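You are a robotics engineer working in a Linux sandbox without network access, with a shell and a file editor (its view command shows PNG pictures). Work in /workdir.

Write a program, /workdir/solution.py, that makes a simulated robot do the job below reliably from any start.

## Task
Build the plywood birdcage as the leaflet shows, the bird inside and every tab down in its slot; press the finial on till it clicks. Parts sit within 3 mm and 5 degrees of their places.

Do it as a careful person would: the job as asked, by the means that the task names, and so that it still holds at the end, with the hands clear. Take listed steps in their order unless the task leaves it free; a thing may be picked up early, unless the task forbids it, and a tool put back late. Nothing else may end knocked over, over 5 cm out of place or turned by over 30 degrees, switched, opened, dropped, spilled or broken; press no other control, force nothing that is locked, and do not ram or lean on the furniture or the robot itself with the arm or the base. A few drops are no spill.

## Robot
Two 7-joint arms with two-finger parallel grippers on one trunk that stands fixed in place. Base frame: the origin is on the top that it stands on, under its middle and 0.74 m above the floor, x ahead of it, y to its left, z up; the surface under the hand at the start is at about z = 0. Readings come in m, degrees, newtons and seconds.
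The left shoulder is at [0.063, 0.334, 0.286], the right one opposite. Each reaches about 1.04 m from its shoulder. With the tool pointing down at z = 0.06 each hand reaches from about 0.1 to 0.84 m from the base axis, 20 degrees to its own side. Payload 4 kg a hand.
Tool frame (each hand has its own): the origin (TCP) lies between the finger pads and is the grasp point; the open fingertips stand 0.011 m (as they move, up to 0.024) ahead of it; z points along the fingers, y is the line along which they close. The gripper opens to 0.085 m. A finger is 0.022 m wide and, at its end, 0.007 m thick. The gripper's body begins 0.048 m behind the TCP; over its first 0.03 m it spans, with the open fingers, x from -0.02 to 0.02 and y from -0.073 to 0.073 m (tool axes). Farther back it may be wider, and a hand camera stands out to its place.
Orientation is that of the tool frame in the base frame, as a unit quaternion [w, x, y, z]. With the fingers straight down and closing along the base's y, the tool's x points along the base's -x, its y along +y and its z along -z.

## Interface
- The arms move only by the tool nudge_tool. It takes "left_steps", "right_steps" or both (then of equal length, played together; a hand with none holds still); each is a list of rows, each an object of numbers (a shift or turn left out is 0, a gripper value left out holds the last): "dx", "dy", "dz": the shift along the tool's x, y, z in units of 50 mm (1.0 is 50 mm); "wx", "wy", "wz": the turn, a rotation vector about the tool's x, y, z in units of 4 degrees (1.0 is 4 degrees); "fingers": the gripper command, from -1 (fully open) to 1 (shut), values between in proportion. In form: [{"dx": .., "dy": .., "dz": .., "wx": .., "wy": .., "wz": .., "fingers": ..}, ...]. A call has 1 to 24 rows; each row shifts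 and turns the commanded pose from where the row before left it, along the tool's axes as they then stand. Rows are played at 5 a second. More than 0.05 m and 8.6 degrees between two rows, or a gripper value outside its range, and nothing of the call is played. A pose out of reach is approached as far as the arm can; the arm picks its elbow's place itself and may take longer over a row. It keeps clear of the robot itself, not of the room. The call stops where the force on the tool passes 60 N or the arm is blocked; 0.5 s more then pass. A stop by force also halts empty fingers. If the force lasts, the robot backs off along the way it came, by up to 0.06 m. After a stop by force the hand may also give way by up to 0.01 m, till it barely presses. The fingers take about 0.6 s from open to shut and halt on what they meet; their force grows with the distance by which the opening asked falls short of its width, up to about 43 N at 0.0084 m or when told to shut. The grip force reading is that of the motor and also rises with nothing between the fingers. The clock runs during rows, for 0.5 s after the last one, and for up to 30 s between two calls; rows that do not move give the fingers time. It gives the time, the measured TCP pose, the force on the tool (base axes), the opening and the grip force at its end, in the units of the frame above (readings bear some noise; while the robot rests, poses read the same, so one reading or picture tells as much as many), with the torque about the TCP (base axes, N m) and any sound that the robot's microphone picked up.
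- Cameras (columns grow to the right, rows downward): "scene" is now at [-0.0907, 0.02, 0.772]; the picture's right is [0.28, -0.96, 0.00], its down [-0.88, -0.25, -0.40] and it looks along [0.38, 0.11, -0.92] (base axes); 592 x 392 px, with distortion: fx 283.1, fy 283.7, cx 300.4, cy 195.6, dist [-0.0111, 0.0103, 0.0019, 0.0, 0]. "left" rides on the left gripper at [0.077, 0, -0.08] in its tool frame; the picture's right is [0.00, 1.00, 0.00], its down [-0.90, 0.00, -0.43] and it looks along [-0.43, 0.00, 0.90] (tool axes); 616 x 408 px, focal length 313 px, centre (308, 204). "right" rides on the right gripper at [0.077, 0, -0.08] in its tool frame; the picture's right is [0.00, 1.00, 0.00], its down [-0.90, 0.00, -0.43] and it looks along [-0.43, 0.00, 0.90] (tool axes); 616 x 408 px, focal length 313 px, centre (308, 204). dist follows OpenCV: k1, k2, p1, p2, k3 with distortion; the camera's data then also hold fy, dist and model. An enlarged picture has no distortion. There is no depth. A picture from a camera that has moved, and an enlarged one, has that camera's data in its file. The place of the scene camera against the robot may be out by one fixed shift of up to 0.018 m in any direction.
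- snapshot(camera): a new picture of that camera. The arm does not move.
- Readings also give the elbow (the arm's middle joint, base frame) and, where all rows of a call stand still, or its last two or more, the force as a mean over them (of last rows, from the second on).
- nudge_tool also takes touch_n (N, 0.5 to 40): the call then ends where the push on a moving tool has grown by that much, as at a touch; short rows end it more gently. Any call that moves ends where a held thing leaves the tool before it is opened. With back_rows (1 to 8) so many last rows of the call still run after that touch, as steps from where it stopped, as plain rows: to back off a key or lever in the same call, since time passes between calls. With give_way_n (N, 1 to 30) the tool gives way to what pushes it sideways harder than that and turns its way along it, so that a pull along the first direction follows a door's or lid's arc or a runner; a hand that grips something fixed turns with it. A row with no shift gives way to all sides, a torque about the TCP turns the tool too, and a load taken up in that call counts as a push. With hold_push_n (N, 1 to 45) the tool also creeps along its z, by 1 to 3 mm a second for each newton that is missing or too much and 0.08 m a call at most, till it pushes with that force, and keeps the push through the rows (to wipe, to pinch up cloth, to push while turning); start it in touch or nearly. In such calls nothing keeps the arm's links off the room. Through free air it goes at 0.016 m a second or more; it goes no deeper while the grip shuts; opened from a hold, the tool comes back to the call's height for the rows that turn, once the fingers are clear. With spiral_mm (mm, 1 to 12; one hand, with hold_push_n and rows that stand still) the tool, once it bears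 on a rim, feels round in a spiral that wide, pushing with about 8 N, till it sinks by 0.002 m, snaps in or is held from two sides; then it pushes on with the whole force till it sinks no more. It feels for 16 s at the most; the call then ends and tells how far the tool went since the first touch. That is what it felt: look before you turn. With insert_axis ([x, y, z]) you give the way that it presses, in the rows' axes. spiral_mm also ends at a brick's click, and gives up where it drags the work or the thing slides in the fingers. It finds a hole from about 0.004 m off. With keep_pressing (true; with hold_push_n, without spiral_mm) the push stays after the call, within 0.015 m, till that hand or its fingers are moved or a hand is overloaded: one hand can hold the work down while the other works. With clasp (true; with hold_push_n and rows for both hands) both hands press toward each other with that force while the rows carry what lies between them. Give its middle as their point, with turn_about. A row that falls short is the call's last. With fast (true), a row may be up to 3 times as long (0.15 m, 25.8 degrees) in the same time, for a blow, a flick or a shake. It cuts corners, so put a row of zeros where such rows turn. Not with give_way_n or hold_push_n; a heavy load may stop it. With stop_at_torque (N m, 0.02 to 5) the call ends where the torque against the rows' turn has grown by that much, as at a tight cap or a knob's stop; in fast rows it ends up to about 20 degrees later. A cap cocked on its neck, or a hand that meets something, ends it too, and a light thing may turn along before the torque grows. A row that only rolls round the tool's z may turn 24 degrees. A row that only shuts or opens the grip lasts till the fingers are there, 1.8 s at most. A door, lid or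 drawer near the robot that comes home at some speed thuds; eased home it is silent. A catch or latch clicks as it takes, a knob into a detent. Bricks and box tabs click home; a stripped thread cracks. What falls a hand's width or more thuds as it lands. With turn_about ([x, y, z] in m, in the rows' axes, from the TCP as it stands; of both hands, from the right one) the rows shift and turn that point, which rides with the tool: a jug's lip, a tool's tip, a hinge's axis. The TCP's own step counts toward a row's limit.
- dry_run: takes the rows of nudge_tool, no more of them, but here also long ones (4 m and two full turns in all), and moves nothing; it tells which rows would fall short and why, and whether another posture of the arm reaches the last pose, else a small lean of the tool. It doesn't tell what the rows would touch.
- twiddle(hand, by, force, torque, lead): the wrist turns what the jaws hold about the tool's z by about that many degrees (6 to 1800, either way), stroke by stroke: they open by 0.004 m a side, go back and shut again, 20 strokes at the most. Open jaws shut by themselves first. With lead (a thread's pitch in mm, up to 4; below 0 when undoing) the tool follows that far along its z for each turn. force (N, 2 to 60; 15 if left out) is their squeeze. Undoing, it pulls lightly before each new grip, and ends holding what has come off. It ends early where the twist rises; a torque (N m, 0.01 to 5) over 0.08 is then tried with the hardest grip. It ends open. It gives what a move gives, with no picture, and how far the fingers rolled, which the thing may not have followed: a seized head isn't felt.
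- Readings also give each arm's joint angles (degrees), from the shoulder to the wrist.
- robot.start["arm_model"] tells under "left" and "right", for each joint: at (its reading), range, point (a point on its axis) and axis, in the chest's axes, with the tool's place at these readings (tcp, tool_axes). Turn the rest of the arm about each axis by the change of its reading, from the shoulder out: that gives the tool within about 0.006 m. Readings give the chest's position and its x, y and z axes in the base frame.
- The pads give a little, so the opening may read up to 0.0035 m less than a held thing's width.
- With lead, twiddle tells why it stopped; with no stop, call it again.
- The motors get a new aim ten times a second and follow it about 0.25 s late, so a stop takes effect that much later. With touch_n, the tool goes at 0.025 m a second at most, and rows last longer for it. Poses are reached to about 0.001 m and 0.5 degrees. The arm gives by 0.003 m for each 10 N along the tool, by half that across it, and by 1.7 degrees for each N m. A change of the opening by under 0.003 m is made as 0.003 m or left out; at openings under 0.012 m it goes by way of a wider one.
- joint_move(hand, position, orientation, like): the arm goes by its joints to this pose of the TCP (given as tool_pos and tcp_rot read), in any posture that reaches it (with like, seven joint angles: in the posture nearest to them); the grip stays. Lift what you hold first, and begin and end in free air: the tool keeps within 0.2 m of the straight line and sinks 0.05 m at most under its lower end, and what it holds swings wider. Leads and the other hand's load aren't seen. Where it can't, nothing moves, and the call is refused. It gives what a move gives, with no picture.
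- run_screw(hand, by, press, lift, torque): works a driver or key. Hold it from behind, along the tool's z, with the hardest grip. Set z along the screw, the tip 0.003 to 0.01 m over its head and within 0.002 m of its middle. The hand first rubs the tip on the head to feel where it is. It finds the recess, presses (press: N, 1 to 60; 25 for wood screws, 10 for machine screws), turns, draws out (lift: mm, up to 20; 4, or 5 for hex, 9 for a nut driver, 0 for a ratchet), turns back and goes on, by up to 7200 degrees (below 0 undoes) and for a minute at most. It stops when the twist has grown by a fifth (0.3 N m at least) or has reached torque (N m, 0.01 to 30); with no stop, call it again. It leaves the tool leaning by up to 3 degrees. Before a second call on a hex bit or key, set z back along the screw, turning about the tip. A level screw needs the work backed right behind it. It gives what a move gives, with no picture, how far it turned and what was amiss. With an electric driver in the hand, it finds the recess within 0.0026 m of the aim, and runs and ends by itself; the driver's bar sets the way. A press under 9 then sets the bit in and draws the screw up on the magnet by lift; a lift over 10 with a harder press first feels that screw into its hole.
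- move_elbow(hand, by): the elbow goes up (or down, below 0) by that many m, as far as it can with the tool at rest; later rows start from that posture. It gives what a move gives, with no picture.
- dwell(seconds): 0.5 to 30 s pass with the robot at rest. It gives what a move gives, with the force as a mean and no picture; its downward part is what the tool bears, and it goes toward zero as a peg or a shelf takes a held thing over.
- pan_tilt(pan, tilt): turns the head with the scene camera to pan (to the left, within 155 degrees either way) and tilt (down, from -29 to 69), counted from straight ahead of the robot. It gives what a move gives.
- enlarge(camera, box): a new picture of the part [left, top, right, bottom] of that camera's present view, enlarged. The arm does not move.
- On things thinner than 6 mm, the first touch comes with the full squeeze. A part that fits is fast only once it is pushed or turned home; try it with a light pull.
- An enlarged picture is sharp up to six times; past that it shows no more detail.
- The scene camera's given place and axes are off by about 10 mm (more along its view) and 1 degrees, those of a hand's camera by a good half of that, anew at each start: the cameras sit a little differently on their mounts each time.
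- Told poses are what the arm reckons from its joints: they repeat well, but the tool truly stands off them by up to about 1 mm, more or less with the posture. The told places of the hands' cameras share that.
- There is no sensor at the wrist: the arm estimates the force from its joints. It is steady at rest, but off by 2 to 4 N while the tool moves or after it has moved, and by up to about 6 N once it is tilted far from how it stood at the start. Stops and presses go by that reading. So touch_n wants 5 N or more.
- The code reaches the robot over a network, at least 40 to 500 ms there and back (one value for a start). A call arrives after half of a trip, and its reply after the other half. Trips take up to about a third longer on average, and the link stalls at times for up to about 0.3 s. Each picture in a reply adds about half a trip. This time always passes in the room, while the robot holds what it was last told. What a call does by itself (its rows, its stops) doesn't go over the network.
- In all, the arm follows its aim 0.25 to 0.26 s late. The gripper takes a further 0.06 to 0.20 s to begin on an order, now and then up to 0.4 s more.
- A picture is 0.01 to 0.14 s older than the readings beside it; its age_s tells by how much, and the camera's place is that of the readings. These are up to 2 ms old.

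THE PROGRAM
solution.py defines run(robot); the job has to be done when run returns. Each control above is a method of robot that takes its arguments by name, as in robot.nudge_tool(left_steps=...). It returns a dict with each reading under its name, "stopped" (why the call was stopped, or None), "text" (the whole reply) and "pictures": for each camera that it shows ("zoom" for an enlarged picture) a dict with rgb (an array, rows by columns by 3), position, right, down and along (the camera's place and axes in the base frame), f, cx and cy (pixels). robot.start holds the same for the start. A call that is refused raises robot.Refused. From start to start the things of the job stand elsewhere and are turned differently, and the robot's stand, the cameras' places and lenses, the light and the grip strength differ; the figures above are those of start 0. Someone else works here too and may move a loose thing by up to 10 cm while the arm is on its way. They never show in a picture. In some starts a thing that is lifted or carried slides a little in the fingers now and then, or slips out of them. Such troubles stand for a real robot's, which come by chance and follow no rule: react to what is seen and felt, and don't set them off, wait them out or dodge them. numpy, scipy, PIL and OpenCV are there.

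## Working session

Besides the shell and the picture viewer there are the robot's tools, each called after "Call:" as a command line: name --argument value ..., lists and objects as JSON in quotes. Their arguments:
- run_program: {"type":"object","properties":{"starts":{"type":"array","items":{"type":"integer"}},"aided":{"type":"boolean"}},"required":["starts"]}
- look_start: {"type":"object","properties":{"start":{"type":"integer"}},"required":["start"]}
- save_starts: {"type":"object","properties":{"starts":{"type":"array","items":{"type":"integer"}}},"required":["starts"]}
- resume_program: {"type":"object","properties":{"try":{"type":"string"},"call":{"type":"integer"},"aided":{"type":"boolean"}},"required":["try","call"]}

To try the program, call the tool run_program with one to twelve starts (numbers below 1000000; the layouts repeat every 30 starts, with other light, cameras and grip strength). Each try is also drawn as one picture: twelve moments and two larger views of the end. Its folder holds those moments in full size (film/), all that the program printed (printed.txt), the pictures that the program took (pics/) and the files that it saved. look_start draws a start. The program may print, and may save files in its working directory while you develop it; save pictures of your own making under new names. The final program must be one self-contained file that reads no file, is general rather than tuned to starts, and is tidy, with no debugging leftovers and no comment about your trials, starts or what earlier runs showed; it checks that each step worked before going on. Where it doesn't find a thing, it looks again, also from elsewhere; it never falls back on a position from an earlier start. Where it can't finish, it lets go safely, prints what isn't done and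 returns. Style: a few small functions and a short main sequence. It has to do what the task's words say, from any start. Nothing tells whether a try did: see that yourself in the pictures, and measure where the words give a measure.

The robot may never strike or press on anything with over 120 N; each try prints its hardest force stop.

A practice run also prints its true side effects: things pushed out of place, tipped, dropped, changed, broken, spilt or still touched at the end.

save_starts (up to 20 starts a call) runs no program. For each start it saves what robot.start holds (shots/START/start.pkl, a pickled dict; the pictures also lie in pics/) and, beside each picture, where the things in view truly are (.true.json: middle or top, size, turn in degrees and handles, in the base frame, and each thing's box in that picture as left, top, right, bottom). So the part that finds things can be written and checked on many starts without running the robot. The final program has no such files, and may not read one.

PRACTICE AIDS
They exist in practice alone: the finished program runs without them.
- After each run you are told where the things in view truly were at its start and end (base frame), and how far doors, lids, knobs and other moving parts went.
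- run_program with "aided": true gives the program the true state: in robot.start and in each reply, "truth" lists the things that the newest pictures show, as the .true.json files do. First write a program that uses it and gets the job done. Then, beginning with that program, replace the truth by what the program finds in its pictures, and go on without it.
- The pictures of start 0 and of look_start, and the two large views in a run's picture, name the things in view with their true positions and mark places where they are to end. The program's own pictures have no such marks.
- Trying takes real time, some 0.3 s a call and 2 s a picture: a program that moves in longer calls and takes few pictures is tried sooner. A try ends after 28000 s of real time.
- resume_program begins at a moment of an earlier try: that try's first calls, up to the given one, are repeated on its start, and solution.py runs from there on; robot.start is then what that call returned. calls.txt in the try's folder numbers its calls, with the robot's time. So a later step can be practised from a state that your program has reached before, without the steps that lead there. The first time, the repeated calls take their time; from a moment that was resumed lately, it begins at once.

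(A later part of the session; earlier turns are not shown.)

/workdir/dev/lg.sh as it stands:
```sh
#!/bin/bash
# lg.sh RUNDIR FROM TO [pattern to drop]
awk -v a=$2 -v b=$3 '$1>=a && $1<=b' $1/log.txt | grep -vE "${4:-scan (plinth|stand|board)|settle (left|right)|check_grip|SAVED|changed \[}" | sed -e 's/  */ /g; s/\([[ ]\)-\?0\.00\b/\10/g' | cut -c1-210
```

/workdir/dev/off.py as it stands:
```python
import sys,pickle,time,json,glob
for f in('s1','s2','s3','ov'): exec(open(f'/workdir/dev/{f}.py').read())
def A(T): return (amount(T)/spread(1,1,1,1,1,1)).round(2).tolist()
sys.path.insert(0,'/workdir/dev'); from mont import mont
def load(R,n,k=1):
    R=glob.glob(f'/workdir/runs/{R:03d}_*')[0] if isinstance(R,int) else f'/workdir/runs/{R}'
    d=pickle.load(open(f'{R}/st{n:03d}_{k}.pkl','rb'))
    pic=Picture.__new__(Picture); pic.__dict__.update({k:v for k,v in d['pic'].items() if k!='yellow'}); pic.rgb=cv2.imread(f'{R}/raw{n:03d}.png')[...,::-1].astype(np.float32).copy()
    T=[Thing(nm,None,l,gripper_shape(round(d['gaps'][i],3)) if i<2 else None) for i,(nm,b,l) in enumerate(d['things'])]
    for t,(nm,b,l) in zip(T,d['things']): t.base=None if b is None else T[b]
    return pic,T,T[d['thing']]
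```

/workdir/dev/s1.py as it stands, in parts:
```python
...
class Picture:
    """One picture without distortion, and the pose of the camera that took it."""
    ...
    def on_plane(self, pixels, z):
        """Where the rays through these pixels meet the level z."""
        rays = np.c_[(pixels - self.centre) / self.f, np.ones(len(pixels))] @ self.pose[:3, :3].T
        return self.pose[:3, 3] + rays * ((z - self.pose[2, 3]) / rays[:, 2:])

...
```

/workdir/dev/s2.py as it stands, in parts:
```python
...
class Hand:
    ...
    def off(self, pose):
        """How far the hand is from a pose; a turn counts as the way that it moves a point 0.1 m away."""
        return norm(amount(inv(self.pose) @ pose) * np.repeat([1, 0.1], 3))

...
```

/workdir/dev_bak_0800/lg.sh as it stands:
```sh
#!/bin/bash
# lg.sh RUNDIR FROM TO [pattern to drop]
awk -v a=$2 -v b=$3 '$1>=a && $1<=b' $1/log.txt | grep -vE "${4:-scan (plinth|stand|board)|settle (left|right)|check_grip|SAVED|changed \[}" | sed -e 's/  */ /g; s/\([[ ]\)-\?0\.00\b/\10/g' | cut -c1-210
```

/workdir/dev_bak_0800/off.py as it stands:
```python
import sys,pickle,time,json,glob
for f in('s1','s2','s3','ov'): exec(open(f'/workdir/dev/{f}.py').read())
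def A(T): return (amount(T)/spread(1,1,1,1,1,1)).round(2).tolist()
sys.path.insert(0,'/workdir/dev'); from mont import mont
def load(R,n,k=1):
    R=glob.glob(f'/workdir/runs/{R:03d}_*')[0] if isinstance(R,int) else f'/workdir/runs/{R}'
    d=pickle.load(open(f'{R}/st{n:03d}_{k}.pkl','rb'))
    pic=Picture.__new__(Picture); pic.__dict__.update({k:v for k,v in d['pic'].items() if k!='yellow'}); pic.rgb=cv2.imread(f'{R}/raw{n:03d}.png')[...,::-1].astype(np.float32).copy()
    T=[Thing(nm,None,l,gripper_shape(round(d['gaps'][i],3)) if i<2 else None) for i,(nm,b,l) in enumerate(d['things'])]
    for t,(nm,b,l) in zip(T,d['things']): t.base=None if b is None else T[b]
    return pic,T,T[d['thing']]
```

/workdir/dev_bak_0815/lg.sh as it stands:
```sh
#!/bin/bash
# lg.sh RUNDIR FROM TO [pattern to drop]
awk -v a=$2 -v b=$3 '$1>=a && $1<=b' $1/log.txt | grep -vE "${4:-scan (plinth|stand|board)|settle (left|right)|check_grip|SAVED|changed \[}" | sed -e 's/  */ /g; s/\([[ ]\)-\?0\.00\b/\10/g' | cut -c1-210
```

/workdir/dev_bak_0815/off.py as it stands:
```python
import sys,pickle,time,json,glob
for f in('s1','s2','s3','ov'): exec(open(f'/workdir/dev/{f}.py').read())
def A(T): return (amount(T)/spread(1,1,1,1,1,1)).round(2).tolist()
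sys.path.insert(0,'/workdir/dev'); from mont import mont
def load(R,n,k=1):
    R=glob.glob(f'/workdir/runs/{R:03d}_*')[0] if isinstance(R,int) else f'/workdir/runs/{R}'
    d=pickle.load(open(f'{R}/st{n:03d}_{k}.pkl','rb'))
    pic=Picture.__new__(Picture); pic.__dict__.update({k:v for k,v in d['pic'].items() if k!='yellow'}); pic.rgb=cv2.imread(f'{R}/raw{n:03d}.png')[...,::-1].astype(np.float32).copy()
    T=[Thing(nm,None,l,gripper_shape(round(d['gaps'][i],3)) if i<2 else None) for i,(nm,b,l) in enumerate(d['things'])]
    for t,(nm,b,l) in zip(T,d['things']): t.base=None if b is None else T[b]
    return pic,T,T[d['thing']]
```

```bash
cd /workdir; python3 - <<'EOF'
exec(open('/workdir/dev/off.py').read())
st=pickle.load(open('shots/24/start.pkl','rb')); p=Picture(st['pictures']['scene'])
print(p.on_plane(np.array([(104,133),(237,104.)]),0.265).round(3), p.on_plane(np.array([(149,211),(258,179.)]),0.0).round(3))
print(st['arm_model']['left']['range'])
EOF
grep -c . runs/036_start24/log.txt;  dev/lg.sh runs/036_start24 0 700 | grep -E "TROUBLE|plan |changes|let_go|measure_(raised|finial)|lower|heard|SAVED|best (door|side|bird|roof|sl|sp)" | awk '$1>200' | cut -c1-170 | head -90
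```

```text
[[ 0.653  0.336  0.265]
 [ 0.644 -0.076  0.265]] [[ 0.519  0.345  0.   ]
 [ 0.517 -0.074  0.   ]]
[[-175.0, 175.0], [-126.0, 126.0], [-175.0, 175.0], [2.0, 145.0], [-175.0, 175.0], [-117.0, 117.0], [-175.0, 175.0]]
493
206 398 plan job roof frame left k1 seat [355.55 5.31 108.58 0 -0.04 -67.23] on plinth calls 0
220 429 lower 7 [6.58 6.97 6.37 0.25 -0.36 0.23] [-0.5, 0.1, 1.3] TRUE roof frame-est [-0.78 0.09 0.14] yaw -67.0 tilt 0 calls 1
225 437 lower 7 [0.68 0.40 0.72 -0.04 -0.21 0.03] [-1.1, 0.7, 0.1] TRUE roof frame-est [-0.21 0.39 -0.52] yaw -67.0 tilt 1 calls 1
227 439 let_go TRUE roof frame-est [0.43 -0.07 -0.80] yaw -67.0 tilt 0 calls 2
232 447 plan job slotted arch left k0 seat [355.72 3.62 114.40 0.01 0.03 -67.17] on roof frame calls 0
245 473 lower 7 [0.82 7.07 5.29 -0.22 -0.04 0.05] [-0.2, -0.6, 0.9] TRUE slotted arch-est [-0.44 -0.04 -0.12] yaw -67.0 tilt 0 calls 1
251 479 lower 7 [0.14 0.25 -0.14 -0.17 0.06 -0.05] [0.0, 0.1, 0.5] TRUE slotted arch-est [-0.06 -0.49 -0.73] yaw -67.0 tilt 0 calls 1
253 482 let_go TRUE slotted arch-est [0.29 -0.52 -0.87] yaw -67.0 tilt 0 calls 2
258 491 plan job spiked arch left k2 seat [355.86 4.52 114.46 0.01 -0.01 -156.98] on roof frame calls 0
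273 521 lower 7 [-0.63 42.15 5.28 0.02 0.07 -0.04] [-1.0, -0.1, 1.5] TRUE spiked arch-est [-0.17 -0.28 -0.66] yaw -157.0 tilt 0 calls 1
280 529 lower 7 [0.05 -0.67 0.16 0.18 0.10 -0.22] [-0.6, 0.1, 0.1] TRUE spiked arch-est [-0.61 0.06 -0.40] yaw -157.0 tilt 0 calls 1
282 532 let_go TRUE spiked arch-est [-0.99 0.71 -0.24] yaw -157.0 tilt 0 calls 2
290 546 plan job NONE calls 0
290 546 plan raise finial right k5 seat [530.00 -120.00 8.00 0 0 90.00] on None calls 0
304 581 TROUBLE a part slipped out of the right hand
315 605 plan job NONE calls 0
315 605 plan raise NONE calls 0
315 605 plan lay0 finial right k9 seat [530.00 -210.76 11.09 180.00 78.00 -90.00] on None calls 0
327 638 TROUBLE a part slipped out of the right hand
349 683 plan job finial right k0 seat [353.26 5.14 161.65 -0.02 -0.02 22.42] on spiked arch calls 0
365 723 measure_finial inhand [0.40 0 -0.56 0 0.05 0] J [6, 53, -87, 92, 53, 86, 107] TRUE finial-est [0.54 0.13 0.90] yaw 91.0 tilt 1 {'afresh': False} calls 2
368 728 lower 7 [0.20 0.82 0.51 0.10 -0.18 -0.03] [-0.5, 1.2, 2.8] TRUE finial-est [0.54 0.33 0.20] yaw 91.0 tilt 1 calls 1
370 730 let_go TRUE finial-est [0.38 0.12 0.71] yaw 92.0 tilt 0 calls 2
388 751 plan job finial right k0 seat [354.51 4.99 162.34 0 0 22.61] on spiked arch calls 0
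404 771 measure_finial inhand [0.01 0 -0.34 0 0.21 0] J [6, 52, -86, 92, 52, 86, 107] TRUE finial-est [-0.67 0.02 0.53] yaw 92.0 tilt 1 {'afresh': False} calls 2
410 778 lower 7 [0.40 0.39 -0.16 -0.18 -0.09 0.34] [1.3, 2.1, 3.9] TRUE finial-est [-0.92 -0.17 0.83] yaw 93.0 tilt 1 calls 1
412 781 let_go TRUE finial-est [0.26 0.37 0.66] yaw 93.0 tilt 0 calls 2
429 800 plan job finial right k0 seat [354.66 4.71 162.46 0 0 82.63] on spiked arch calls 0
446 829 measure_finial inhand [0.40 0 0.38 0 0.19 0] J [40, 24, -12, 93, 5, 64, -151] TRUE finial-est [-0.03 0.02 0.95] yaw 94.0 tilt 1 {'afresh': False} calls 2
452 836 lower 7 [0.68 -0.06 7.41 0.04 0.01 -0.06] [-1.5, 2.1, 0.5] TRUE finial-est [0.16 0.10 0.45] yaw 94.0 tilt 1 calls 1
453 838 lower 12 [1.27 0.29 0.41 -0.03 -0.07 -0.06] [-0.1, 1.7, 1.7] TRUE finial-est [0.44 0.49 0.45] yaw 96.0 tilt 1 calls 1
455 840 let_go TRUE finial-est [0.31 0.77 0.86] yaw 96.0 tilt 0 calls 2
473 860 plan job finial right k0 seat [355.09 4.75 162.52 0 0 -157.56] on spiked arch calls 0
489 885 measure_finial inhand [-0.02 0 -0.80 0 0.16 0] J [23, 28, -38, 92, 18, 66, -42] TRUE finial-est [0.61 0.20 0.26] yaw 99.0 tilt 1 {'afresh': False} calls 2
492 889 lower 7 [-0.49 -0.42 0.77 0 0.02 0.09] [-1.1, 1.3, 3.6] TRUE finial-est [0.31 -0.30 0.06] yaw 99.0 tilt 1 calls 1
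494 892 let_go TRUE finial-est [-0.40 0.27 0.83] yaw 99.0 tilt 0 calls 2
512 912 plan job finial right k0 seat [355.37 4.17 162.28 0 0.01 -67.72] on spiked arch calls 0
527 933 measure_finial inhand [0.55 0 -1.16 0 -0.09 0] J [12, 35, -59, 92, 32, 71, 35] TRUE finial-est [-0.19 -0.42 0.11] yaw 100.0 tilt 1 {'afresh': False} calls 2
530 937 lower 7 [-0.55 0.19 8.06 -0.20 -0.22 0.02] [-0.6, 2.4, 0.6] TRUE finial-est [-0.07 0.14 -0.09] yaw 100.0 tilt 1 calls 1
531 939 lower 12 [0.04 0.07 1.26 -0.07 0 0.09] [-1.0, 2.4, 3.0] TRUE finial-est [-0.18 -0.21 -0.29] yaw 100.0 tilt 1 calls 1
533 941 let_go TRUE finial-est [0.92 -0.21 0.96] yaw 100.0 tilt 0 calls 2
562 990 plan job finial right k0 seat [355.63 5.56 162.69 0 0 82.30] on spiked arch calls 0
578 1016 measure_finial inhand [0.21 0 -0.42 0 -0.14 0] J [46, 23, -4, 94, 2, 63, -148] TRUE finial-est [-0.31 -0.14 0.04] yaw 101.0 tilt 1 {'afresh': False} calls 2
581 1020 lower 7 [0.35 0.11 0.92 -0.07 0.09 -0.28] [-0.8, 1.8, 2.4] TRUE finial-est [-0.59 0.23 -0.16] yaw 100.0 tilt 1 calls 1
583 1023 let_go TRUE finial-est [0.33 0.62 0.76] yaw 100.0 tilt 0 calls 2
601 1042 plan job finial right k0 seat [354.77 4.11 162.54 0 0 -97.59] on spiked arch calls 0
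617 1067 measure_finial inhand [0.01 0 -1.23 0 0.39 0] J [21, 30, -42, 92, 21, 67, 14] TRUE finial-est [-0.12 0.26 -0.06] yaw 103.0 tilt 1 {'afresh': False} calls 2
623 1074 lower 7 [0.14 -0.76 0.89 -0.05 -0.02 0.12] [-0.3, 0.6, 3.3] TRUE finial-est [0.51 -0.22 -0.16] yaw 103.0 tilt 1 calls 1
625 1076 let_go TRUE finial-est [-0.25 -1.25 0.73] yaw 103.0 tilt 0 calls 2
638 1092 ! nudge_tool heard: snap [[-1.2, 1.4, 14.9]] []
```

```bash
cd /workdir; wc -l dev/s1.py dev/s2.py dev/s3.py; cat dev/s1.py
```

```text
  435 dev/s1.py
  189 dev/s2.py
  836 dev/s3.py
 1460 total
"""Builds the plywood birdcage: bird, door, three sides, roof frame, two arches and the finial.

Every part has a small 3-D model.  The cameras find a part by matching the model's edges to a
picture; a hand looks again just before each grip and each insertion, and after letting go.
Poses are 4x4 matrices in the base frame; lengths are in metres unless marked as millimetres.
"""
from dataclasses import dataclass, field, replace
from functools import cached_property, lru_cache
from itertools import product

import cv2
import numpy as np
from scipy.interpolate import RegularGridInterpolator
from scipy.ndimage import distance_transform_edt, gaussian_filter1d
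from scipy.optimize import least_squares
from scipy.spatial import cKDTree
from scipy.spatial.transform import Rotation

MM, DEG = 1e-3, np.pi / 180
inv, norm = np.linalg.inv, np.linalg.norm


class Trouble(Exception):
    """A step did not work."""


# ---------------------------------------------------------------- poses

def motion(v):
    """The pose for a shift v[:3] and a rotation vector v[3:]; v may be a stack of such."""
    v = np.asarray(v, float)
    T = np.zeros(v.shape[:-1] + (4, 4))
    T[..., :3, :3] = Rotation.from_rotvec(v[..., 3:]).as_matrix()
    T[..., :3, 3], T[..., 3, 3] = v[..., :3], 1
    return T


def amount(T):
    """The shift and rotation vector of a pose."""
    return np.r_[T[:3, 3], Rotation.from_matrix(T[:3, :3]).as_rotvec()]


def shift(x=0.0, y=0.0, z=0.0):
    return motion([x, y, z, 0, 0, 0])


def turn(x=0.0, y=0.0, z=0.0):
    """A rotation, in degrees."""
    return motion([0, 0, 0, x * DEG, y * DEG, z * DEG])


def spread(x=0.0, y=0.0, z=0.0, rx=0.0, ry=0.0, rz=0.0):
    """Six amounts of motion, given in millimetres and degrees."""
    return np.array([x * MM, y * MM, z * MM, rx * DEG, ry * DEG, rz * DEG])


def apply(T, points):
    return points @ T[:3, :3].T + T[:3, 3]


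def unit(v):
    return v / (norm(v, axis=-1, keepdims=True) + 1e-12)


def heading(v):
    return np.arctan2(v[1], v[0]) / DEG


def level(T):
    """The pose on the table under T, with the same heading."""
    return shift(*T[:2, 3]) @ turn(z=heading(T[:, 0]))


DOWN = turn(y=180)      # fingers straight down, closing along y
UPRIGHT = turn(x=90)    # stands a drawing in the xy plane up in the xz plane


# ---------------------------------------------------------------- models of the parts (millimetres)

TABLE, GROUND, DARK, PALE, PLY = (205, 203, 198), (140, 128, 118), (130, 90, 70), (175, 130, 82), (185, 150, 95)
BURNT, HOLE, TEAL, YELLOW, BLACK = (100, 68, 44), (35, 27, 22), (38, 120, 115), (205, 155, 25), (45, 45, 45)


def box(w, h, x=0.0, y=0.0):
    return np.array([(-w, -h), (w, -h), (w, h), (-w, h)]) / 2 + (x, y)


def arc(a, b, start, end, n, x=0.0, y=0.0):
    t = np.linspace(start, end, n) * DEG
    return np.c_[x + a * np.cos(t), y + b * np.sin(t)]


def disc(r, x=0.0, y=0.0):
    return arc(r, r, 0, 330, 12, x, y)


def mirrored(*pieces):
    """A whole outline from its right half, which is drawn from the bottom up."""
    half = np.vstack(pieces)
    return np.vstack([half, half[::-1] * (-1, 1)])


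def fourfold(*loops):
    return [loop @ turn(z=a)[:2, :2].T for a in (0, 90, 180, 270) for loop in loops]


def plate(outline, holes, low, high, colour, rim, inside=None, frame=np.eye(4)):
    """The faces of a cut sheet, each as (loops, colour). Outlines run anticlockwise."""
    def lift(loop, z):
        return apply(frame, np.c_[loop, np.full(len(loop), z)] * MM)
    loops = [np.asarray(outline, float)] + [hole[::-1] for hole in holes]
    faces = [([lift(loop, high) for loop in loops], colour), ([lift(loop[::-1], low) for loop in loops], colour)]
    for k, loop in enumerate(loops):
        a, b = lift(loop, low), lift(loop, high)
        faces += [([np.array([a[i - 1], a[i], b[i], b[i - 1]])], inside if k and inside else rim)
                  for i in range(len(loop))]
    return faces


def lathe(profile, colour):
    """The faces of a turned part, from (radius, height) pairs that run from the bottom up."""
    rings = [np.c_[arc(r, r, 0, 345, 24), np.full(24, z)] * MM for r, z in profile]
    faces = [([rings[0][::-1]], colour), ([rings[-1]], colour)]
    return faces + [([np.array([a[i - 1], a[i], b[i], b[i - 1]])], colour)
                    for a, b in zip(rings, rings[1:]) for i in range(24)]


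class Shape:
    """Faces to draw, and points along their edges to look for in a picture."""

    def __init__(self, faces, spacing=2 * MM):
        self.loops = [loops for loops, _ in faces]
        self.colour = np.array([colour for _, colour in faces], float)
        self.corner = np.array([loops[0][0] for loops in self.loops])
        self.normal = unit(np.array([np.cross(loops[0], np.roll(loops[0], -1, 0)).sum(0) * 1e6
                                     for loops in self.loops]))
        edges = {}
        for face, loops in enumerate(self.loops):
            for loop in loops:
                for a, b in zip(loop, np.roll(loop, -1, 0)):
                    edges.setdefault(frozenset(map(tuple, np.round([a, b], 6))), [a, b]).append(face)
        rows = []
        for a, b, *sides in edges.values():
            n = int(norm(b - a) / spacing) + 1
            rows += [[*(a + (b - a) * (i + 0.5) / n), *unit(b - a), sides[0], sides[-1]] for i in range(n)]
        rows = np.array(rows)
        self.point, self.along, self.sides = rows[:, :3], rows[:, 3:6], rows[:, 6:].astype(int)
        self.low, self.high = self.point.min(0), self.point.max(0)
        self.tree = cKDTree(self.point)


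def wall_shape(colour, lower_windows):
    outline = mirrored([(20.5, -13), (22, -11.5), (22, 0), (39, 0), (39, 90), (27, 90), (27, 95.8),
                        (25.8, 97), (14.2, 97), (13, 95.8), (13, 90)])
    holes = [np.vstack([[(x - 5, 62), (x + 5, 62)], arc(5, 5, 0, 180, 5, x, 79)]) for x in range(-28, 29, 14)]
    holes += [box(10, 48, x, 32) for x in lower_windows]
    return Shape(plate(outline, holes, -2, 2, colour, BURNT, frame=UPRIGHT))


def arch_shape(colour, under, crown):
    foot = [(35.5, 0), (35.5, -3.8), (36.7, -5), (46.3, -5), (47.5, -3.8), (47.5, 0)]
    outline = mirrored(under, arc(33, 28, 80, 0, 11), foot, arc(50, 48, 0, 82, 14), crown)
    holes = [disc(2.25, side * x, z) for side in (-1, 1) for x, z in ((19.4, 33.8), (31.7, 24.7), (39.4, 11.9))]
    return Shape(plate(outline, holes, -2, 2, colour, BURNT, frame=UPRIGHT))


@lru_cache
def gripper_shape(gap):
    """A generous outline of the two fingers; it hides whatever lies behind them."""
    g, tip = gap / 2 / MM, fingertip(gap) / MM
    pad = [(g, tip - 38), (g + 7.5, tip - 38), (g + 7.5, tip), (g, tip)]
    link = [(g + 1, -50), (72, -50), (g + 32, tip - 52), (g + 15, tip - 30), (g + 13, tip - 5), (g + 1, tip - 5)]
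    frames = [turn(z=a) @ UPRIGHT for a in (90, -90)]
    return Shape([face for frame in frames for outline, half in ((pad, 11.5), (link, 10))
                  for face in plate(outline, [], -half, half, BLACK, BLACK, frame=frame)], spacing=1)


def fingertip(gap):
    """How far the fingertips stand ahead of the TCP at this opening."""
    return -0.0329 + np.sqrt(0.0571 ** 2 - (gap / 2 - 0.0051) ** 2)


BIRD_OUTLINE = [(-1, 34.5), (5, 35), (10, 37.3), (13, 40.5), (14, 44), (14, 47.7), (17, 51.4), (22.7, 53.3), (17, 55.3),
                (14.5, 58.7), (10.5, 60), (6.5, 58.8), (4, 56), (3.2, 53.3), (-3, 53.3), (-9.5, 51.5), (-25, 56),
                (-22, 48), (-14.5, 41.5), (-11, 37.8), (-6, 35.2)]
FINIAL_PROFILE = [(7, 0), (9, 1.5), (9, 10.8), (3.5, 15.4), (6.5, 19.3), (6.4, 22.2), (1.9, 27.8)]
SHAPES = {
    "plinth": Shape(plate(box(116, 116), fourfold(box(45, 4.6, 0, 42)) + [disc(3.5)], 0, 18, DARK, BURNT, HOLE)
                    + plate(box(110, 110), [], 1, 4, HOLE, HOLE)),
    "stand": Shape(plate(box(100, 230), [], 0, 18, PALE, PALE), 3 * MM),
    "board": Shape(plate(box(130, 285), [], 0, 14, PALE, PALE), 3 * MM),
    "door": wall_shape(TEAL, (-28, 28)),
    "side": wall_shape(PLY, range(-28, 29, 14)),
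    "roof frame": Shape(plate(box(108, 108), [box(52, 52)] + fourfold(box(15.2, 5, -20, 42), box(15.2, 5, 20, 42),
                                                                      box(4.6, 13, 0, 41.5)), 0, 6, DARK, BURNT, HOLE)),
    "slotted arch": arch_shape(TEAL, [(1, 28)], [(3.5, 47.9), (2.3, 46), (2.3, 38)]),
    "spiked arch": arch_shape(PLY, [(2.3, 38), (2.3, 30), (3.6, 27.8)], [(2, 48), (2, 56), (1, 57)]),
    "bird": Shape(plate(BIRD_OUTLINE, [], -3, 3, YELLOW, BURNT, frame=UPRIGHT)
                  + lathe([(3, -9), (3, -0.1), (6, 0), (6, 20), (2.9, 26), (2.9, 34)], PLY)),
    "finial": Shape(lathe(FINIAL_PROFILE, YELLOW), 1 * MM),
}


class Thing:
    """A part as the program believes it to be: a shape, and its place on whatever carries it."""

    def __init__(self, name, base=None, local=np.eye(4), shape=None):
        self.name, self.base, self.local, self.shape = name, base, local, shape or SHAPES[name]

    @property
    def pose(self):
        return self.base.pose @ self.local if self.base else self.local

    @pose.setter
    def pose(self, T):
        self.local = inv(self.base.pose) @ T if self.base else T

    def put(self, base, pose):
        self.base = base
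        self.pose = pose

    @property
    def root(self):
        return self.base.root if self.base else self

    @property
    def middle(self):
        return apply(self.pose, (self.shape.low + self.shape.high) / 2)

    def extent(self, margin):
        """The corners of a box around it."""
        return apply(self.pose, np.array(list(product(*zip(self.shape.low - margin, self.shape.high + margin)))))

    def at(self, base, local):
        """A stand-in for this thing at another place."""
        return Thing(self.name, base, local)

    def coincides(self, other):
        return norm((self.pose - other.pose)[:3, 3]) < 6 * MM and self.pose[:3, 0] @ other.pose[:3, 0] > 0.99

    def rides_on(self, other):
        return self is other or (self.base is not None and self.base.rides_on(other))


# ---------------------------------------------------------------- seeing

class Picture:
    """One picture without distortion, and the pose of the camera that took it."""

    def __init__(self, data):
        self.rgb = data["rgb"].astype(np.float32)
        self.grey = np.median(self.rgb, (0, 1))
        self.f, self.centre = data["f"], np.array([data["cx"], data["cy"]])
        self.pose = camera_pose(data)

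    def pixels(self, seen):
        """Pixels of points that are given in the camera's frame."""
        return self.centre + self.f * seen[..., :2] / np.maximum(seen[..., 2:], 1e-3)

    def on_plane(self, pixels, z):
        """Where the rays through these pixels meet the level z."""
        rays = np.c_[(pixels - self.centre) / self.f, np.ones(len(pixels))] @ self.pose[:3, :3].T
        return self.pose[:3, 3] + rays * ((z - self.pose[2, 3]) / rays[:, 2:])

    def tint(self, first, second):
        """By how much one colour channel outweighs another, taking the table as grey."""
        rgb = cv2.GaussianBlur(self.rgb, (0, 0), 0.7) / self.grey + 0.03
        return (rgb[..., first] - rgb[..., second]) / (rgb[..., first] + rgb[..., second])

    @cached_property
    def yellow(self):
        """How much of each pixel something yellow covers, in light or shade: 0 to 1."""
        r, g, b = cv2.split(cv2.GaussianBlur(self.rgb, (0, 0), 0.7) / self.grey)
        chroma, around = g - b - np.abs(r - g), np.ones((5, 5))
        near = cv2.dilate((self.tint(1, 2) - np.abs(self.tint(0, 1)) > 0.16).astype(np.uint8), around)
        return near * np.clip(1.6 * chroma / np.maximum(cv2.dilate(chroma, around), 0.05) - 0.3, 0, 1).astype(np.float32)

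    def showing(self, thing):
        """The image in which to look for a thing. The finial is round and shaded all over: only its outline tells."""
        return self.yellow[..., None] * np.float32(YELLOW) if thing.name == "finial" else self.rgb


def camera_pose(data):
    T = shift(*data["position"])
    T[:3, :3] = Rotation.from_matrix(np.c_[data["right"], data["down"], data["along"]]).as_matrix()
    return T


def sample(image, pixels, how=cv2.INTER_LINEAR):
    """Values of an image at an (m, n, 2) array of pixels."""
    return cv2.remap(image, pixels.astype(np.float32), None, how, borderMode=cv2.BORDER_REPLICATE)


def render(pic, things):
    """Flat colour, inverse depth and face number of each pixel, as the picture should show them.
    A thing that is drawn alone may lie on anything: its ground is a mean of table, wood and shadow."""
    h, w = pic.rgb.shape[:2]
    near, number = np.zeros((h, w), np.float32), np.zeros((h, w), np.float32)
    colours, firsts = [TABLE if len(things) > 1 else GROUND], []
    u, v = (np.arange(w) - pic.centre[0]) / pic.f, (np.arange(h) - pic.centre[1]) / pic.f
    for thing in things:
        shape, T = thing.shape, inv(pic.pose) @ thing.pose
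        normal = shape.normal @ T[:3, :3].T
        offset = (normal * apply(T, shape.corner)).sum(1)
        firsts.append(len(colours))
        colours += list(shape.colour * (0.62 + 0.38 * np.clip(shape.normal @ thing.pose[2, :3], -0.3, 1))[:, None])
        for face in np.flatnonzero(offset < -1e-5):
            loops = [pic.pixels(apply(T, loop)).clip(-3e4, 3e4) for loop in shape.loops[face]]
            x0, y0 = np.maximum(loops[0].min(0), 0).astype(int)
            x1, y1 = np.minimum(loops[0].max(0) + 2, (w, h)).astype(int)
            if x1 > x0 and y1 > y0:
                mask = np.zeros((y1 - y0, x1 - x0), np.uint8)
                cv2.fillPoly(mask, [np.round((loop - (x0, y0)) * 16).astype(np.int32) for loop in loops], 1, shift=4)
                a, b, c = normal[face] / offset[face]
                depths = apply(T, shape.loops[face][0])[:, 2]
                here = np.minimum(a * u[x0:x1] + b * v[y0:y1, None] + c, 1 / max(depths.min(), 1e-3))
                front = (mask > 0) & (here > near[y0:y1, x0:x1])
                near[y0:y1, x0:x1][front] = here[front]
                number[y0:y1, x0:x1][front] = firsts[-1] + face
    return np.array(colours, np.float32)[number.astype(int)], near, number, firsts


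def visible_edges(pic, things, wanted, gap=2.0):
    """Edge points of the wanted things that should show: base frame points, directions along the
    edge, and the step in colour between `gap` pixels on one side and on the other."""
    colour, near, number, firsts = render(pic, things)
    if wanted[0].name == "finial":
        colour = (np.searchsorted(firsts, number, "right") == things.index(wanted[0]) + 1)[..., None] * np.float32(YELLOW)
    colour = cv2.GaussianBlur(colour, (0, 0), gap / 3)
    found = [np.zeros((0, 9))]
    for thing in wanted:
        shape, T = thing.shape, inv(pic.pose) @ thing.pose
        seen, normals = apply(T, shape.point), shape.normal[shape.sides] @ T[:3, :3].T
        facing = ((normals * seen[:, None]).sum(2) < 0).sum(1)
        crease = (normals[:, 0] * normals[:, 1]).sum(1) < 0.7
        at, across = edge_pixels(pic, seen, shape.along @ T[:3, :3].T)
        keep = ((facing == 1) | (facing == 2) & crease) & (seen[:, 2] > 0.02)
        if not keep.any():
            continue
        keep &= (at > 5).all(1) & (at < np.array(pic.rgb.shape[1::-1]) - 6).all(1)
        sides = np.array([-1, 1])[:, None, None] * across
        own = sample(number, at + 1.5 * sides, cv2.INTER_NEAREST)[..., None] == shape.sides + firsts[things.index(thing)]
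        free = sample(near, at + 1.5 * sides, cv2.INTER_NEAREST) * (seen[:, 2] - 3 * MM) < 1
        step = np.diff(sample(colour, at + gap * sides), axis=0)[0]
        keep &= (own.any(2) | free).all(0) & (norm(step, axis=1) > 25)
        found.append(np.c_[apply(thing.pose, shape.point), shape.along @ thing.pose[:3, :3].T, step][keep])
    return np.split(np.vstack(found), 3, axis=1)


def edge_pixels(pic, seen, along):
    """Pixels of edge points given in the camera's frame, and the direction across the edge there."""
    at = pic.pixels(seen)
    tangent = unit(pic.pixels(seen + 1e-4 * along) - at)
    return at, np.c_[-tangent[:, 1], tangent[:, 0]]


def leverage(pic, T, points, across):
    """Pixels that edge points move across their edge for each of the six motions of their frame T (seen from the camera)."""
    seen = apply(T, points)
    pull = np.c_[across, -(across * seen[:, :2]).sum(1) / seen[:, 2]] * pic.f / seen[:, 2:] @ T[:3, :3]
    return np.c_[pull, np.cross(points, pull)]


def scan(pic, things, thing, span, tolerance, frame=None, wanted=None):
    """Tries a grid of motions of the thing, up to `span` in `frame`, and moves it to the one that
    suits the picture best. Returns how well that suits, at most 1."""
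    frame = thing.pose if frame is None else frame
    T, gap = inv(pic.pose) @ frame, max(1.5, tolerance * pic.f / (inv(pic.pose) @ thing.pose)[2, 3])
    points, along, step = visible_edges(pic, things, wanted or [t for t in things if t.rides_on(thing)], gap)
    seen = apply(inv(pic.pose), points)
    across = edge_pixels(pic, seen, along @ pic.pose[:3, :3])[1]
    sweep = np.abs(leverage(pic, T, apply(inv(T), seen), across)) @ span
    telling = np.flatnonzero(sweep > 0.25 * sweep.max(initial=4 * gap))
    if len(telling) < 5:
        return 0.0
    chosen = np.random.default_rng(0).permutation(telling)[:250]
    seen, step, across = seen[chosen], step[chosen], np.c_[across[chosen], 0 * chosen] * gap * seen[chosen, 2:] / pic.f
    probes = apply(inv(T), np.vstack([seen - across, seen + across]))
    pitch = np.repeat([tolerance, tolerance / np.percentile(norm(probes, axis=1), 80)], 3)
    axes = [np.linspace(-s, s, 2 * int(np.ceil(s / p)) + 1) for s, p in zip(span, pitch)]
    grid = np.stack(np.meshgrid(*axes), -1).reshape(-1, 6)
    image, size = cv2.GaussianBlur(pic.showing(thing), (0, 0), gap / 3), norm(step, axis=1)
    probes, scores = np.c_[probes, np.ones(len(probes))].T.astype(np.float32), []
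    for part in np.array_split(grid, len(grid) // 2000 + 1):
        moved = ((T @ motion(part))[:, :3].astype(np.float32) @ probes).transpose(0, 2, 1)
        a, b = np.split(sample(image, pic.pixels(moved)), 2, axis=1)
        match = np.einsum("hnc,nc->hn", b - a, (step / size[:, None] ** 2).astype(np.float32))
        scores.append(np.clip(match / 0.6, -0.5, 1) @ np.minimum(size, 80) / np.minimum(size, 80).sum())
    scores = np.concatenate(scores)
    best = (scores - 0.08 * norm(grid / np.maximum(span, 1e-9), axis=1)).argmax()
    thing.pose = frame @ motion(grid[best]) @ inv(frame) @ thing.pose
    return scores[best]


def find_edges(image, at, across, step, reach):
    """Offsets, along `across`, of the image's edges that match the expected colour steps; NaN for none."""
    s = np.arange(-reach - 3, reach + 3.1, 0.5)
    line = at[:, None] + across[:, None] * s[:, None]
    beside = np.c_[across[:, 1], -across[:, 0]][:, None]
    profile = np.einsum("nsc,nc->ns", sum(sample(image, line + k * beside) for k in (-1.5, 0, 1.5)) / 3, unit(step))
    slope = 2 * gaussian_filter1d(profile, 2.0, axis=1, order=1, mode="nearest")
    peak = (slope[:, 1:-1] >= slope[:, :-2]) & (slope[:, 1:-1] > slope[:, 2:]) & (np.abs(s[1:-1]) <= reach)
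    merit = peak * np.minimum(slope[:, 1:-1], 0.3 * norm(step, axis=1)[:, None]) * (1 - 0.4 * (s[1:-1] / reach) ** 2)
    i, rows = merit.argmax(1) + 1, np.arange(len(at))
    a, b, c = slope[rows, i - 1], slope[rows, i], slope[rows, i + 1]
    offset = s[i] + 0.25 * (a - c) / np.minimum(a - 2 * b + c, -1e-6)
    return np.where(merit.max(1) > np.maximum(1.5, 0.035 * norm(step, axis=1)), offset, np.nan)


def fit(pic, things, thing, slack, reach=2 * MM, frame=None, wanted=None):
    """Moves the thing so that its edges lie on the picture's. `slack` is how far it may be expected
    to move in `frame`, `reach` how far off an edge may be. Returns the share of edges that were found."""
    frame = thing.pose if frame is None else frame
    wanted = wanted or [t for t in things if t.rides_on(thing)]
    held, x = inv(frame) @ thing.pose, np.zeros(6)
    widest = max(3.0, reach * pic.f / (inv(pic.pose) @ thing.pose)[2, 3])
    for k, radius in enumerate(np.geomspace(widest, 2.5, 6)):
        if k % 2 == 0:
            points, along, step = visible_edges(pic, things, wanted)
            if len(points) < 12:
                return 0.0
            back = inv(frame @ motion(x))
            points, along = apply(back, points), along @ back[:3, :3].T
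        T = inv(pic.pose) @ frame @ motion(x)
        at, across = edge_pixels(pic, apply(T, points), along @ T[:3, :3].T)
        offset = find_edges(pic.showing(thing), at, across, step, radius)
        good = np.isfinite(offset)
        J, offset, dx = leverage(pic, T, points, across)[good], offset[good], np.zeros(6)
        prior = 1 / np.maximum(slack, 1e-7) ** 2
        for scale in np.geomspace(radius, max(0.5, radius / 6), 5):
            weight = 1 / (1 + ((offset - J @ dx) / scale) ** 2)
            dx = np.linalg.solve(J.T * weight @ J + np.diag(prior), J.T * weight @ offset - prior * x)
        x = amount(motion(x) @ motion(dx))
        thing.pose = frame @ motion(x) @ held
    return (np.abs(offset - J @ dx) < 1.2).sum() / len(points)
```

```bash
cd /workdir; cat dev/s2.py
```

```text
# ---------------------------------------------------------------- moving

PARKED = np.array([-50, 0, 0, 100, 0, 80, 0]) * DEG     # joint angles: elbow up, hand out to the side
TRAVEL_HEIGHT = 0.26
BACK = shift(z=-0.045)      # takes the open fingers clear of a part


def raised(T, height=TRAVEL_HEIGHT):
    """The pose above T at this height. At the travel height a hand and its load clear everything on the table."""
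    return shift(z=max(0, height + 0.05 * (1 + T[2, 2]) - T[2, 3])) @ T


class Arm:
    """The kinematics of one arm with its elbow up and its wrist bent down."""

    def __init__(self, start, side):
        model, chest = start["arm_model"][side], shift(*start["chest position"])
        chest[:3, :3] = np.transpose(start["chest axes"])
        self.zero, self.limits = np.radians(model["at"]), np.radians(model["range"])
        self.point, self.axis = apply(chest, np.array(model["point"])), unit(model["axis"] @ chest[:3, :3].T)
        self.tool = chest @ shift(*model["tcp"]) @ motion([0, 0, 0, *Rotation.from_matrix(model["tool_axes"]).inv().as_rotvec()])

    def forward(self, angles):
        """Tool poses and Jacobians for a stack of joint angles."""
        T, lines = np.tile(np.eye(4), (len(angles), 1, 1)), []
        for point, axis, angle in zip(self.point, self.axis, (angles - self.zero).T):
            lines.append((T[:, :3] @ np.r_[point, 1], T[:, :3, :3] @ axis))
            T = T @ shift(*point) @ motion(np.outer(angle, np.r_[0, 0, 0, axis])) @ shift(*-point)
        T = T @ self.tool
        return T, np.stack([np.c_[np.cross(axis, T[:, :3, 3] - point), 0.3 * axis] for point, axis in lines], 2)

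    def solve(self, poses):
        """Joint angles for a stack of tool poses, and how far they stay from the joints' limits (below 0: out of reach)."""
        poses, angles = np.array(poses), np.tile([0.5, 0.4, 0, 1.6, 0, 1.1, 0], (len(poses), 1))
        for _ in range(45):
            T, J = self.forward(angles)
            J[:, :, 2] = 0
            twist = Rotation.from_matrix(poses[:, :3, :3] @ T[:, :3, :3].transpose(0, 2, 1)).as_rotvec()
            error = np.c_[poses[:, :3, 3] - T[:, :3, 3], 0.3 * twist][..., None]
            step = (J.transpose(0, 2, 1) @ np.linalg.solve(J @ J.transpose(0, 2, 1) + 1e-4 * np.eye(6), error))[..., 0]
            angles += step / np.maximum(1, np.abs(step).max(1, keepdims=True) / 0.4)
            angles[:, [3, 5]] = np.maximum(angles[:, [3, 5]], 0.1)
        angles = (angles + np.pi) % (2 * np.pi) - np.pi
        margin = np.minimum(angles - self.limits[:, 0], self.limits[:, 1] - angles)
        margin[:, [3, 5]] = np.minimum(margin[:, [3, 5]], (angles[:, [3, 5]] - 15 * DEG) / 2)
        return angles, np.where(norm(error, axis=(1, 2)) < 1 * MM, margin.min(1), -1)


class Hand:
    """One arm with its gripper and camera."""

    def __init__(self, cell, side):
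        self.cell, self.side, self.arm = cell, side, Arm(cell.reply, side)
        self.tool = Thing(side + " hand", shape=gripper_shape(0.085))
        self.update()
        self.lens = Picture(cell.reply["pictures"][side])
        self.mount = inv(self.pose) @ self.lens.pose

    def update(self):
        def reading(name):
            return self.cell.reply[f"{self.side}_{name}"]
        self.pose = shift(*reading("tool_pos"))
        self.pose[:3, :3] = Rotation.from_quat(np.roll(reading("tcp_rot"), -1)).as_matrix()
        self.gap, self.angles = reading("finger_gap"), np.radians(reading("joint angles"))
        self.tool.pose, self.tool.shape = self.pose, gripper_shape(round(self.gap, 3))

    def play(self, rows, **options):
        """Plays rows of nudge_tool. Returns why they were stopped, or None."""
        for i in range(0, len(rows), 24):
            stopped = self.cell.call("nudge_tool", **{self.side + "_steps": rows[i:i + 24]}, **options)["stopped"]
            if stopped and "left the tool" in stopped:
                raise Trouble(f"a part slipped out of the {self.side} hand")
            if stopped:
                return stopped

    def move(self, *poses, step=0.045, **options):
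        """Goes through the poses along straight lines. Returns why it was stopped, or None."""
        rows = []
        for here, there in zip((self.pose, *poses), poses):
            v = amount(inv(here) @ there)
            n = int(max(norm(v[:3]) / step, norm(v[3:]) / (8 * DEG))) + 1
            rows += [np.r_[v[:3] @ motion(v * i / n)[:3, :3] / 0.05, v[3:] / (4 * DEG)] / n for i in range(n)]
        return self.play([dict(zip(("dx", "dy", "dz", "wx", "wy", "wz"), row.tolist())) for row in rows], **options)

    def off(self, pose):
        """How far the hand is from a pose; a turn counts as the way that it moves a point 0.1 m away."""
        return norm(amount(inv(self.pose) @ pose) * np.repeat([1, 0.1], 3))

    def go(self, *poses, within=2 * MM, **options):
        """Moves through free air and corrects the last pose till it is that near."""
        for _ in range(4):
            stopped = self.move(*poses, **options)
            if stopped:
                raise Trouble(f"the {self.side} hand was stopped ({stopped})")
            if self.off(poses[-1]) < within:
                return
            poses = poses[-1:]
        if self.off(poses[-1]) > within + 2 * MM:
            raise Trouble(f"the {self.side} hand fell short")

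    def way(self, start, goal):
        """Poses from start to goal that keep off the shoulder and turn the wrist as its joints allow."""
        first, last = self.arm.solve([start, goal])[0]
        first += 2 * np.pi * np.round((self.angles - first) / (2 * np.pi))
        s = np.linspace(0, 1, 3 + int(max(np.abs(last - first).max() / (7 * DEG), norm((goal - start)[:3, 3]) / 0.04)))[1:-1, None]
        path, shoulder = self.arm.forward(first + s * (last - first))[0], self.arm.point[1, :2]
        nearest = min(0.3, norm(start[:2, 3] - shoulder), norm(goal[:2, 3] - shoulder))
        for T, place in zip(path, start[:3, 3] + s * (goal - start)[:3, 3]):
            T[:3, 3] = *(shoulder + unit(place[:2] - shoulder) * max(nearest, norm(place[:2] - shoulder))), place[2]
        return [start, *path, goal]

    def travel(self, goal, height=TRAVEL_HEIGHT):
        """Rises to that height and crosses the table to a pose."""
        if self.off(goal) > 4 * MM:
            self.go(*self.way(raised(self.pose, height), goal), within=4 * MM)

    def swing(self, angles):
        """Goes by the joints to this posture."""
        T = self.arm.forward(angles[None])[0][0]
        self.cell.call("joint_move", hand=self.side, position=T[:3, 3].tolist(), like=np.degrees(angles).tolist(),
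                       orientation=np.roll(Rotation.from_matrix(T[:3, :3]).as_quat(), 1).tolist())

    def park(self):
        goal = self.arm.forward(PARKED[None])[0][0]
        if self.off(goal) > 0.02:
            self.travel(goal)
        if np.abs(self.angles - PARKED).max() > 15 * DEG:
            self.swing(PARKED)

    def fingers(self, gap):
        self.play([{"fingers": float(np.clip(1 - 2 * gap / 0.085, -1, 1))}])

    def look(self, points=None):
        """A picture from the hand's camera, enlarged so that it just holds these points."""
        return self.cell.picture(self.side, self.lens, self.pose @ self.mount, points)


class Cell:
    """The robot, and the things that it believes to be on the table."""

    def __init__(self, robot):
        self.robot, self.reply = robot, robot.start
        self.hands = [Hand(self, side) for side in ("left", "right")]
        self.things = [hand.tool for hand in self.hands]
        self.lens, self.correction = Picture(self.reply["pictures"]["scene"]), np.eye(4)
        self.working, self.move, self.clutter, self.clicked = self.hands[1], None, None, False

    def call(self, control, **arguments):
        try:
            self.reply = getattr(self.robot, control)(**arguments)
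        except self.robot.Refused as refusal:
            raise Trouble(f"{control} was refused ({refusal})")
        self.clicked |= any(sound in str(self.reply.get("heard")) for sound in ("snap", "click"))
        if control != "enlarge":
            for hand in self.hands:
                hand.update()
        return self.reply

    def use(self, hand):
        """Makes room for this hand."""
        self.working = hand
        for other in self.hands:
            if other is not hand:
                other.park()

    def add(self, name, base=None, local=np.eye(4)):
        self.things.append(Thing(name, base, local))
        return self.things[-1]

    def named(self, name):
        return next(thing for thing in self.things if thing.name == name)

    def picture(self, camera, lens, pose, points):
        size = np.array(lens.rgb.shape[1::-1])
        at = np.array([(0, 0), size]) if points is None else lens.pixels(apply(inv(pose), points)).clip(0, size)
        half = size * np.clip((np.ptp(at, axis=0) / size).max(), 1 / 6, 1) / 2
        middle = np.clip((at.min(0) + at.max(0)) / 2, half, size - half)
        corners = np.r_[middle - half, middle + half].round().astype(int).tolist()
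        pic = Picture(self.call("enlarge", camera=camera, box=corners)["pictures"]["zoom"])
        pic.grey, pic.pose = lens.grey, pose
        return pic

    def overview(self, points):
        """A picture from the scene camera, with both arms out of the way."""
        for hand in self.hands:
            hand.park()
        return self.picture("scene", self.lens, self.correction @ self.lens.pose, points)
```

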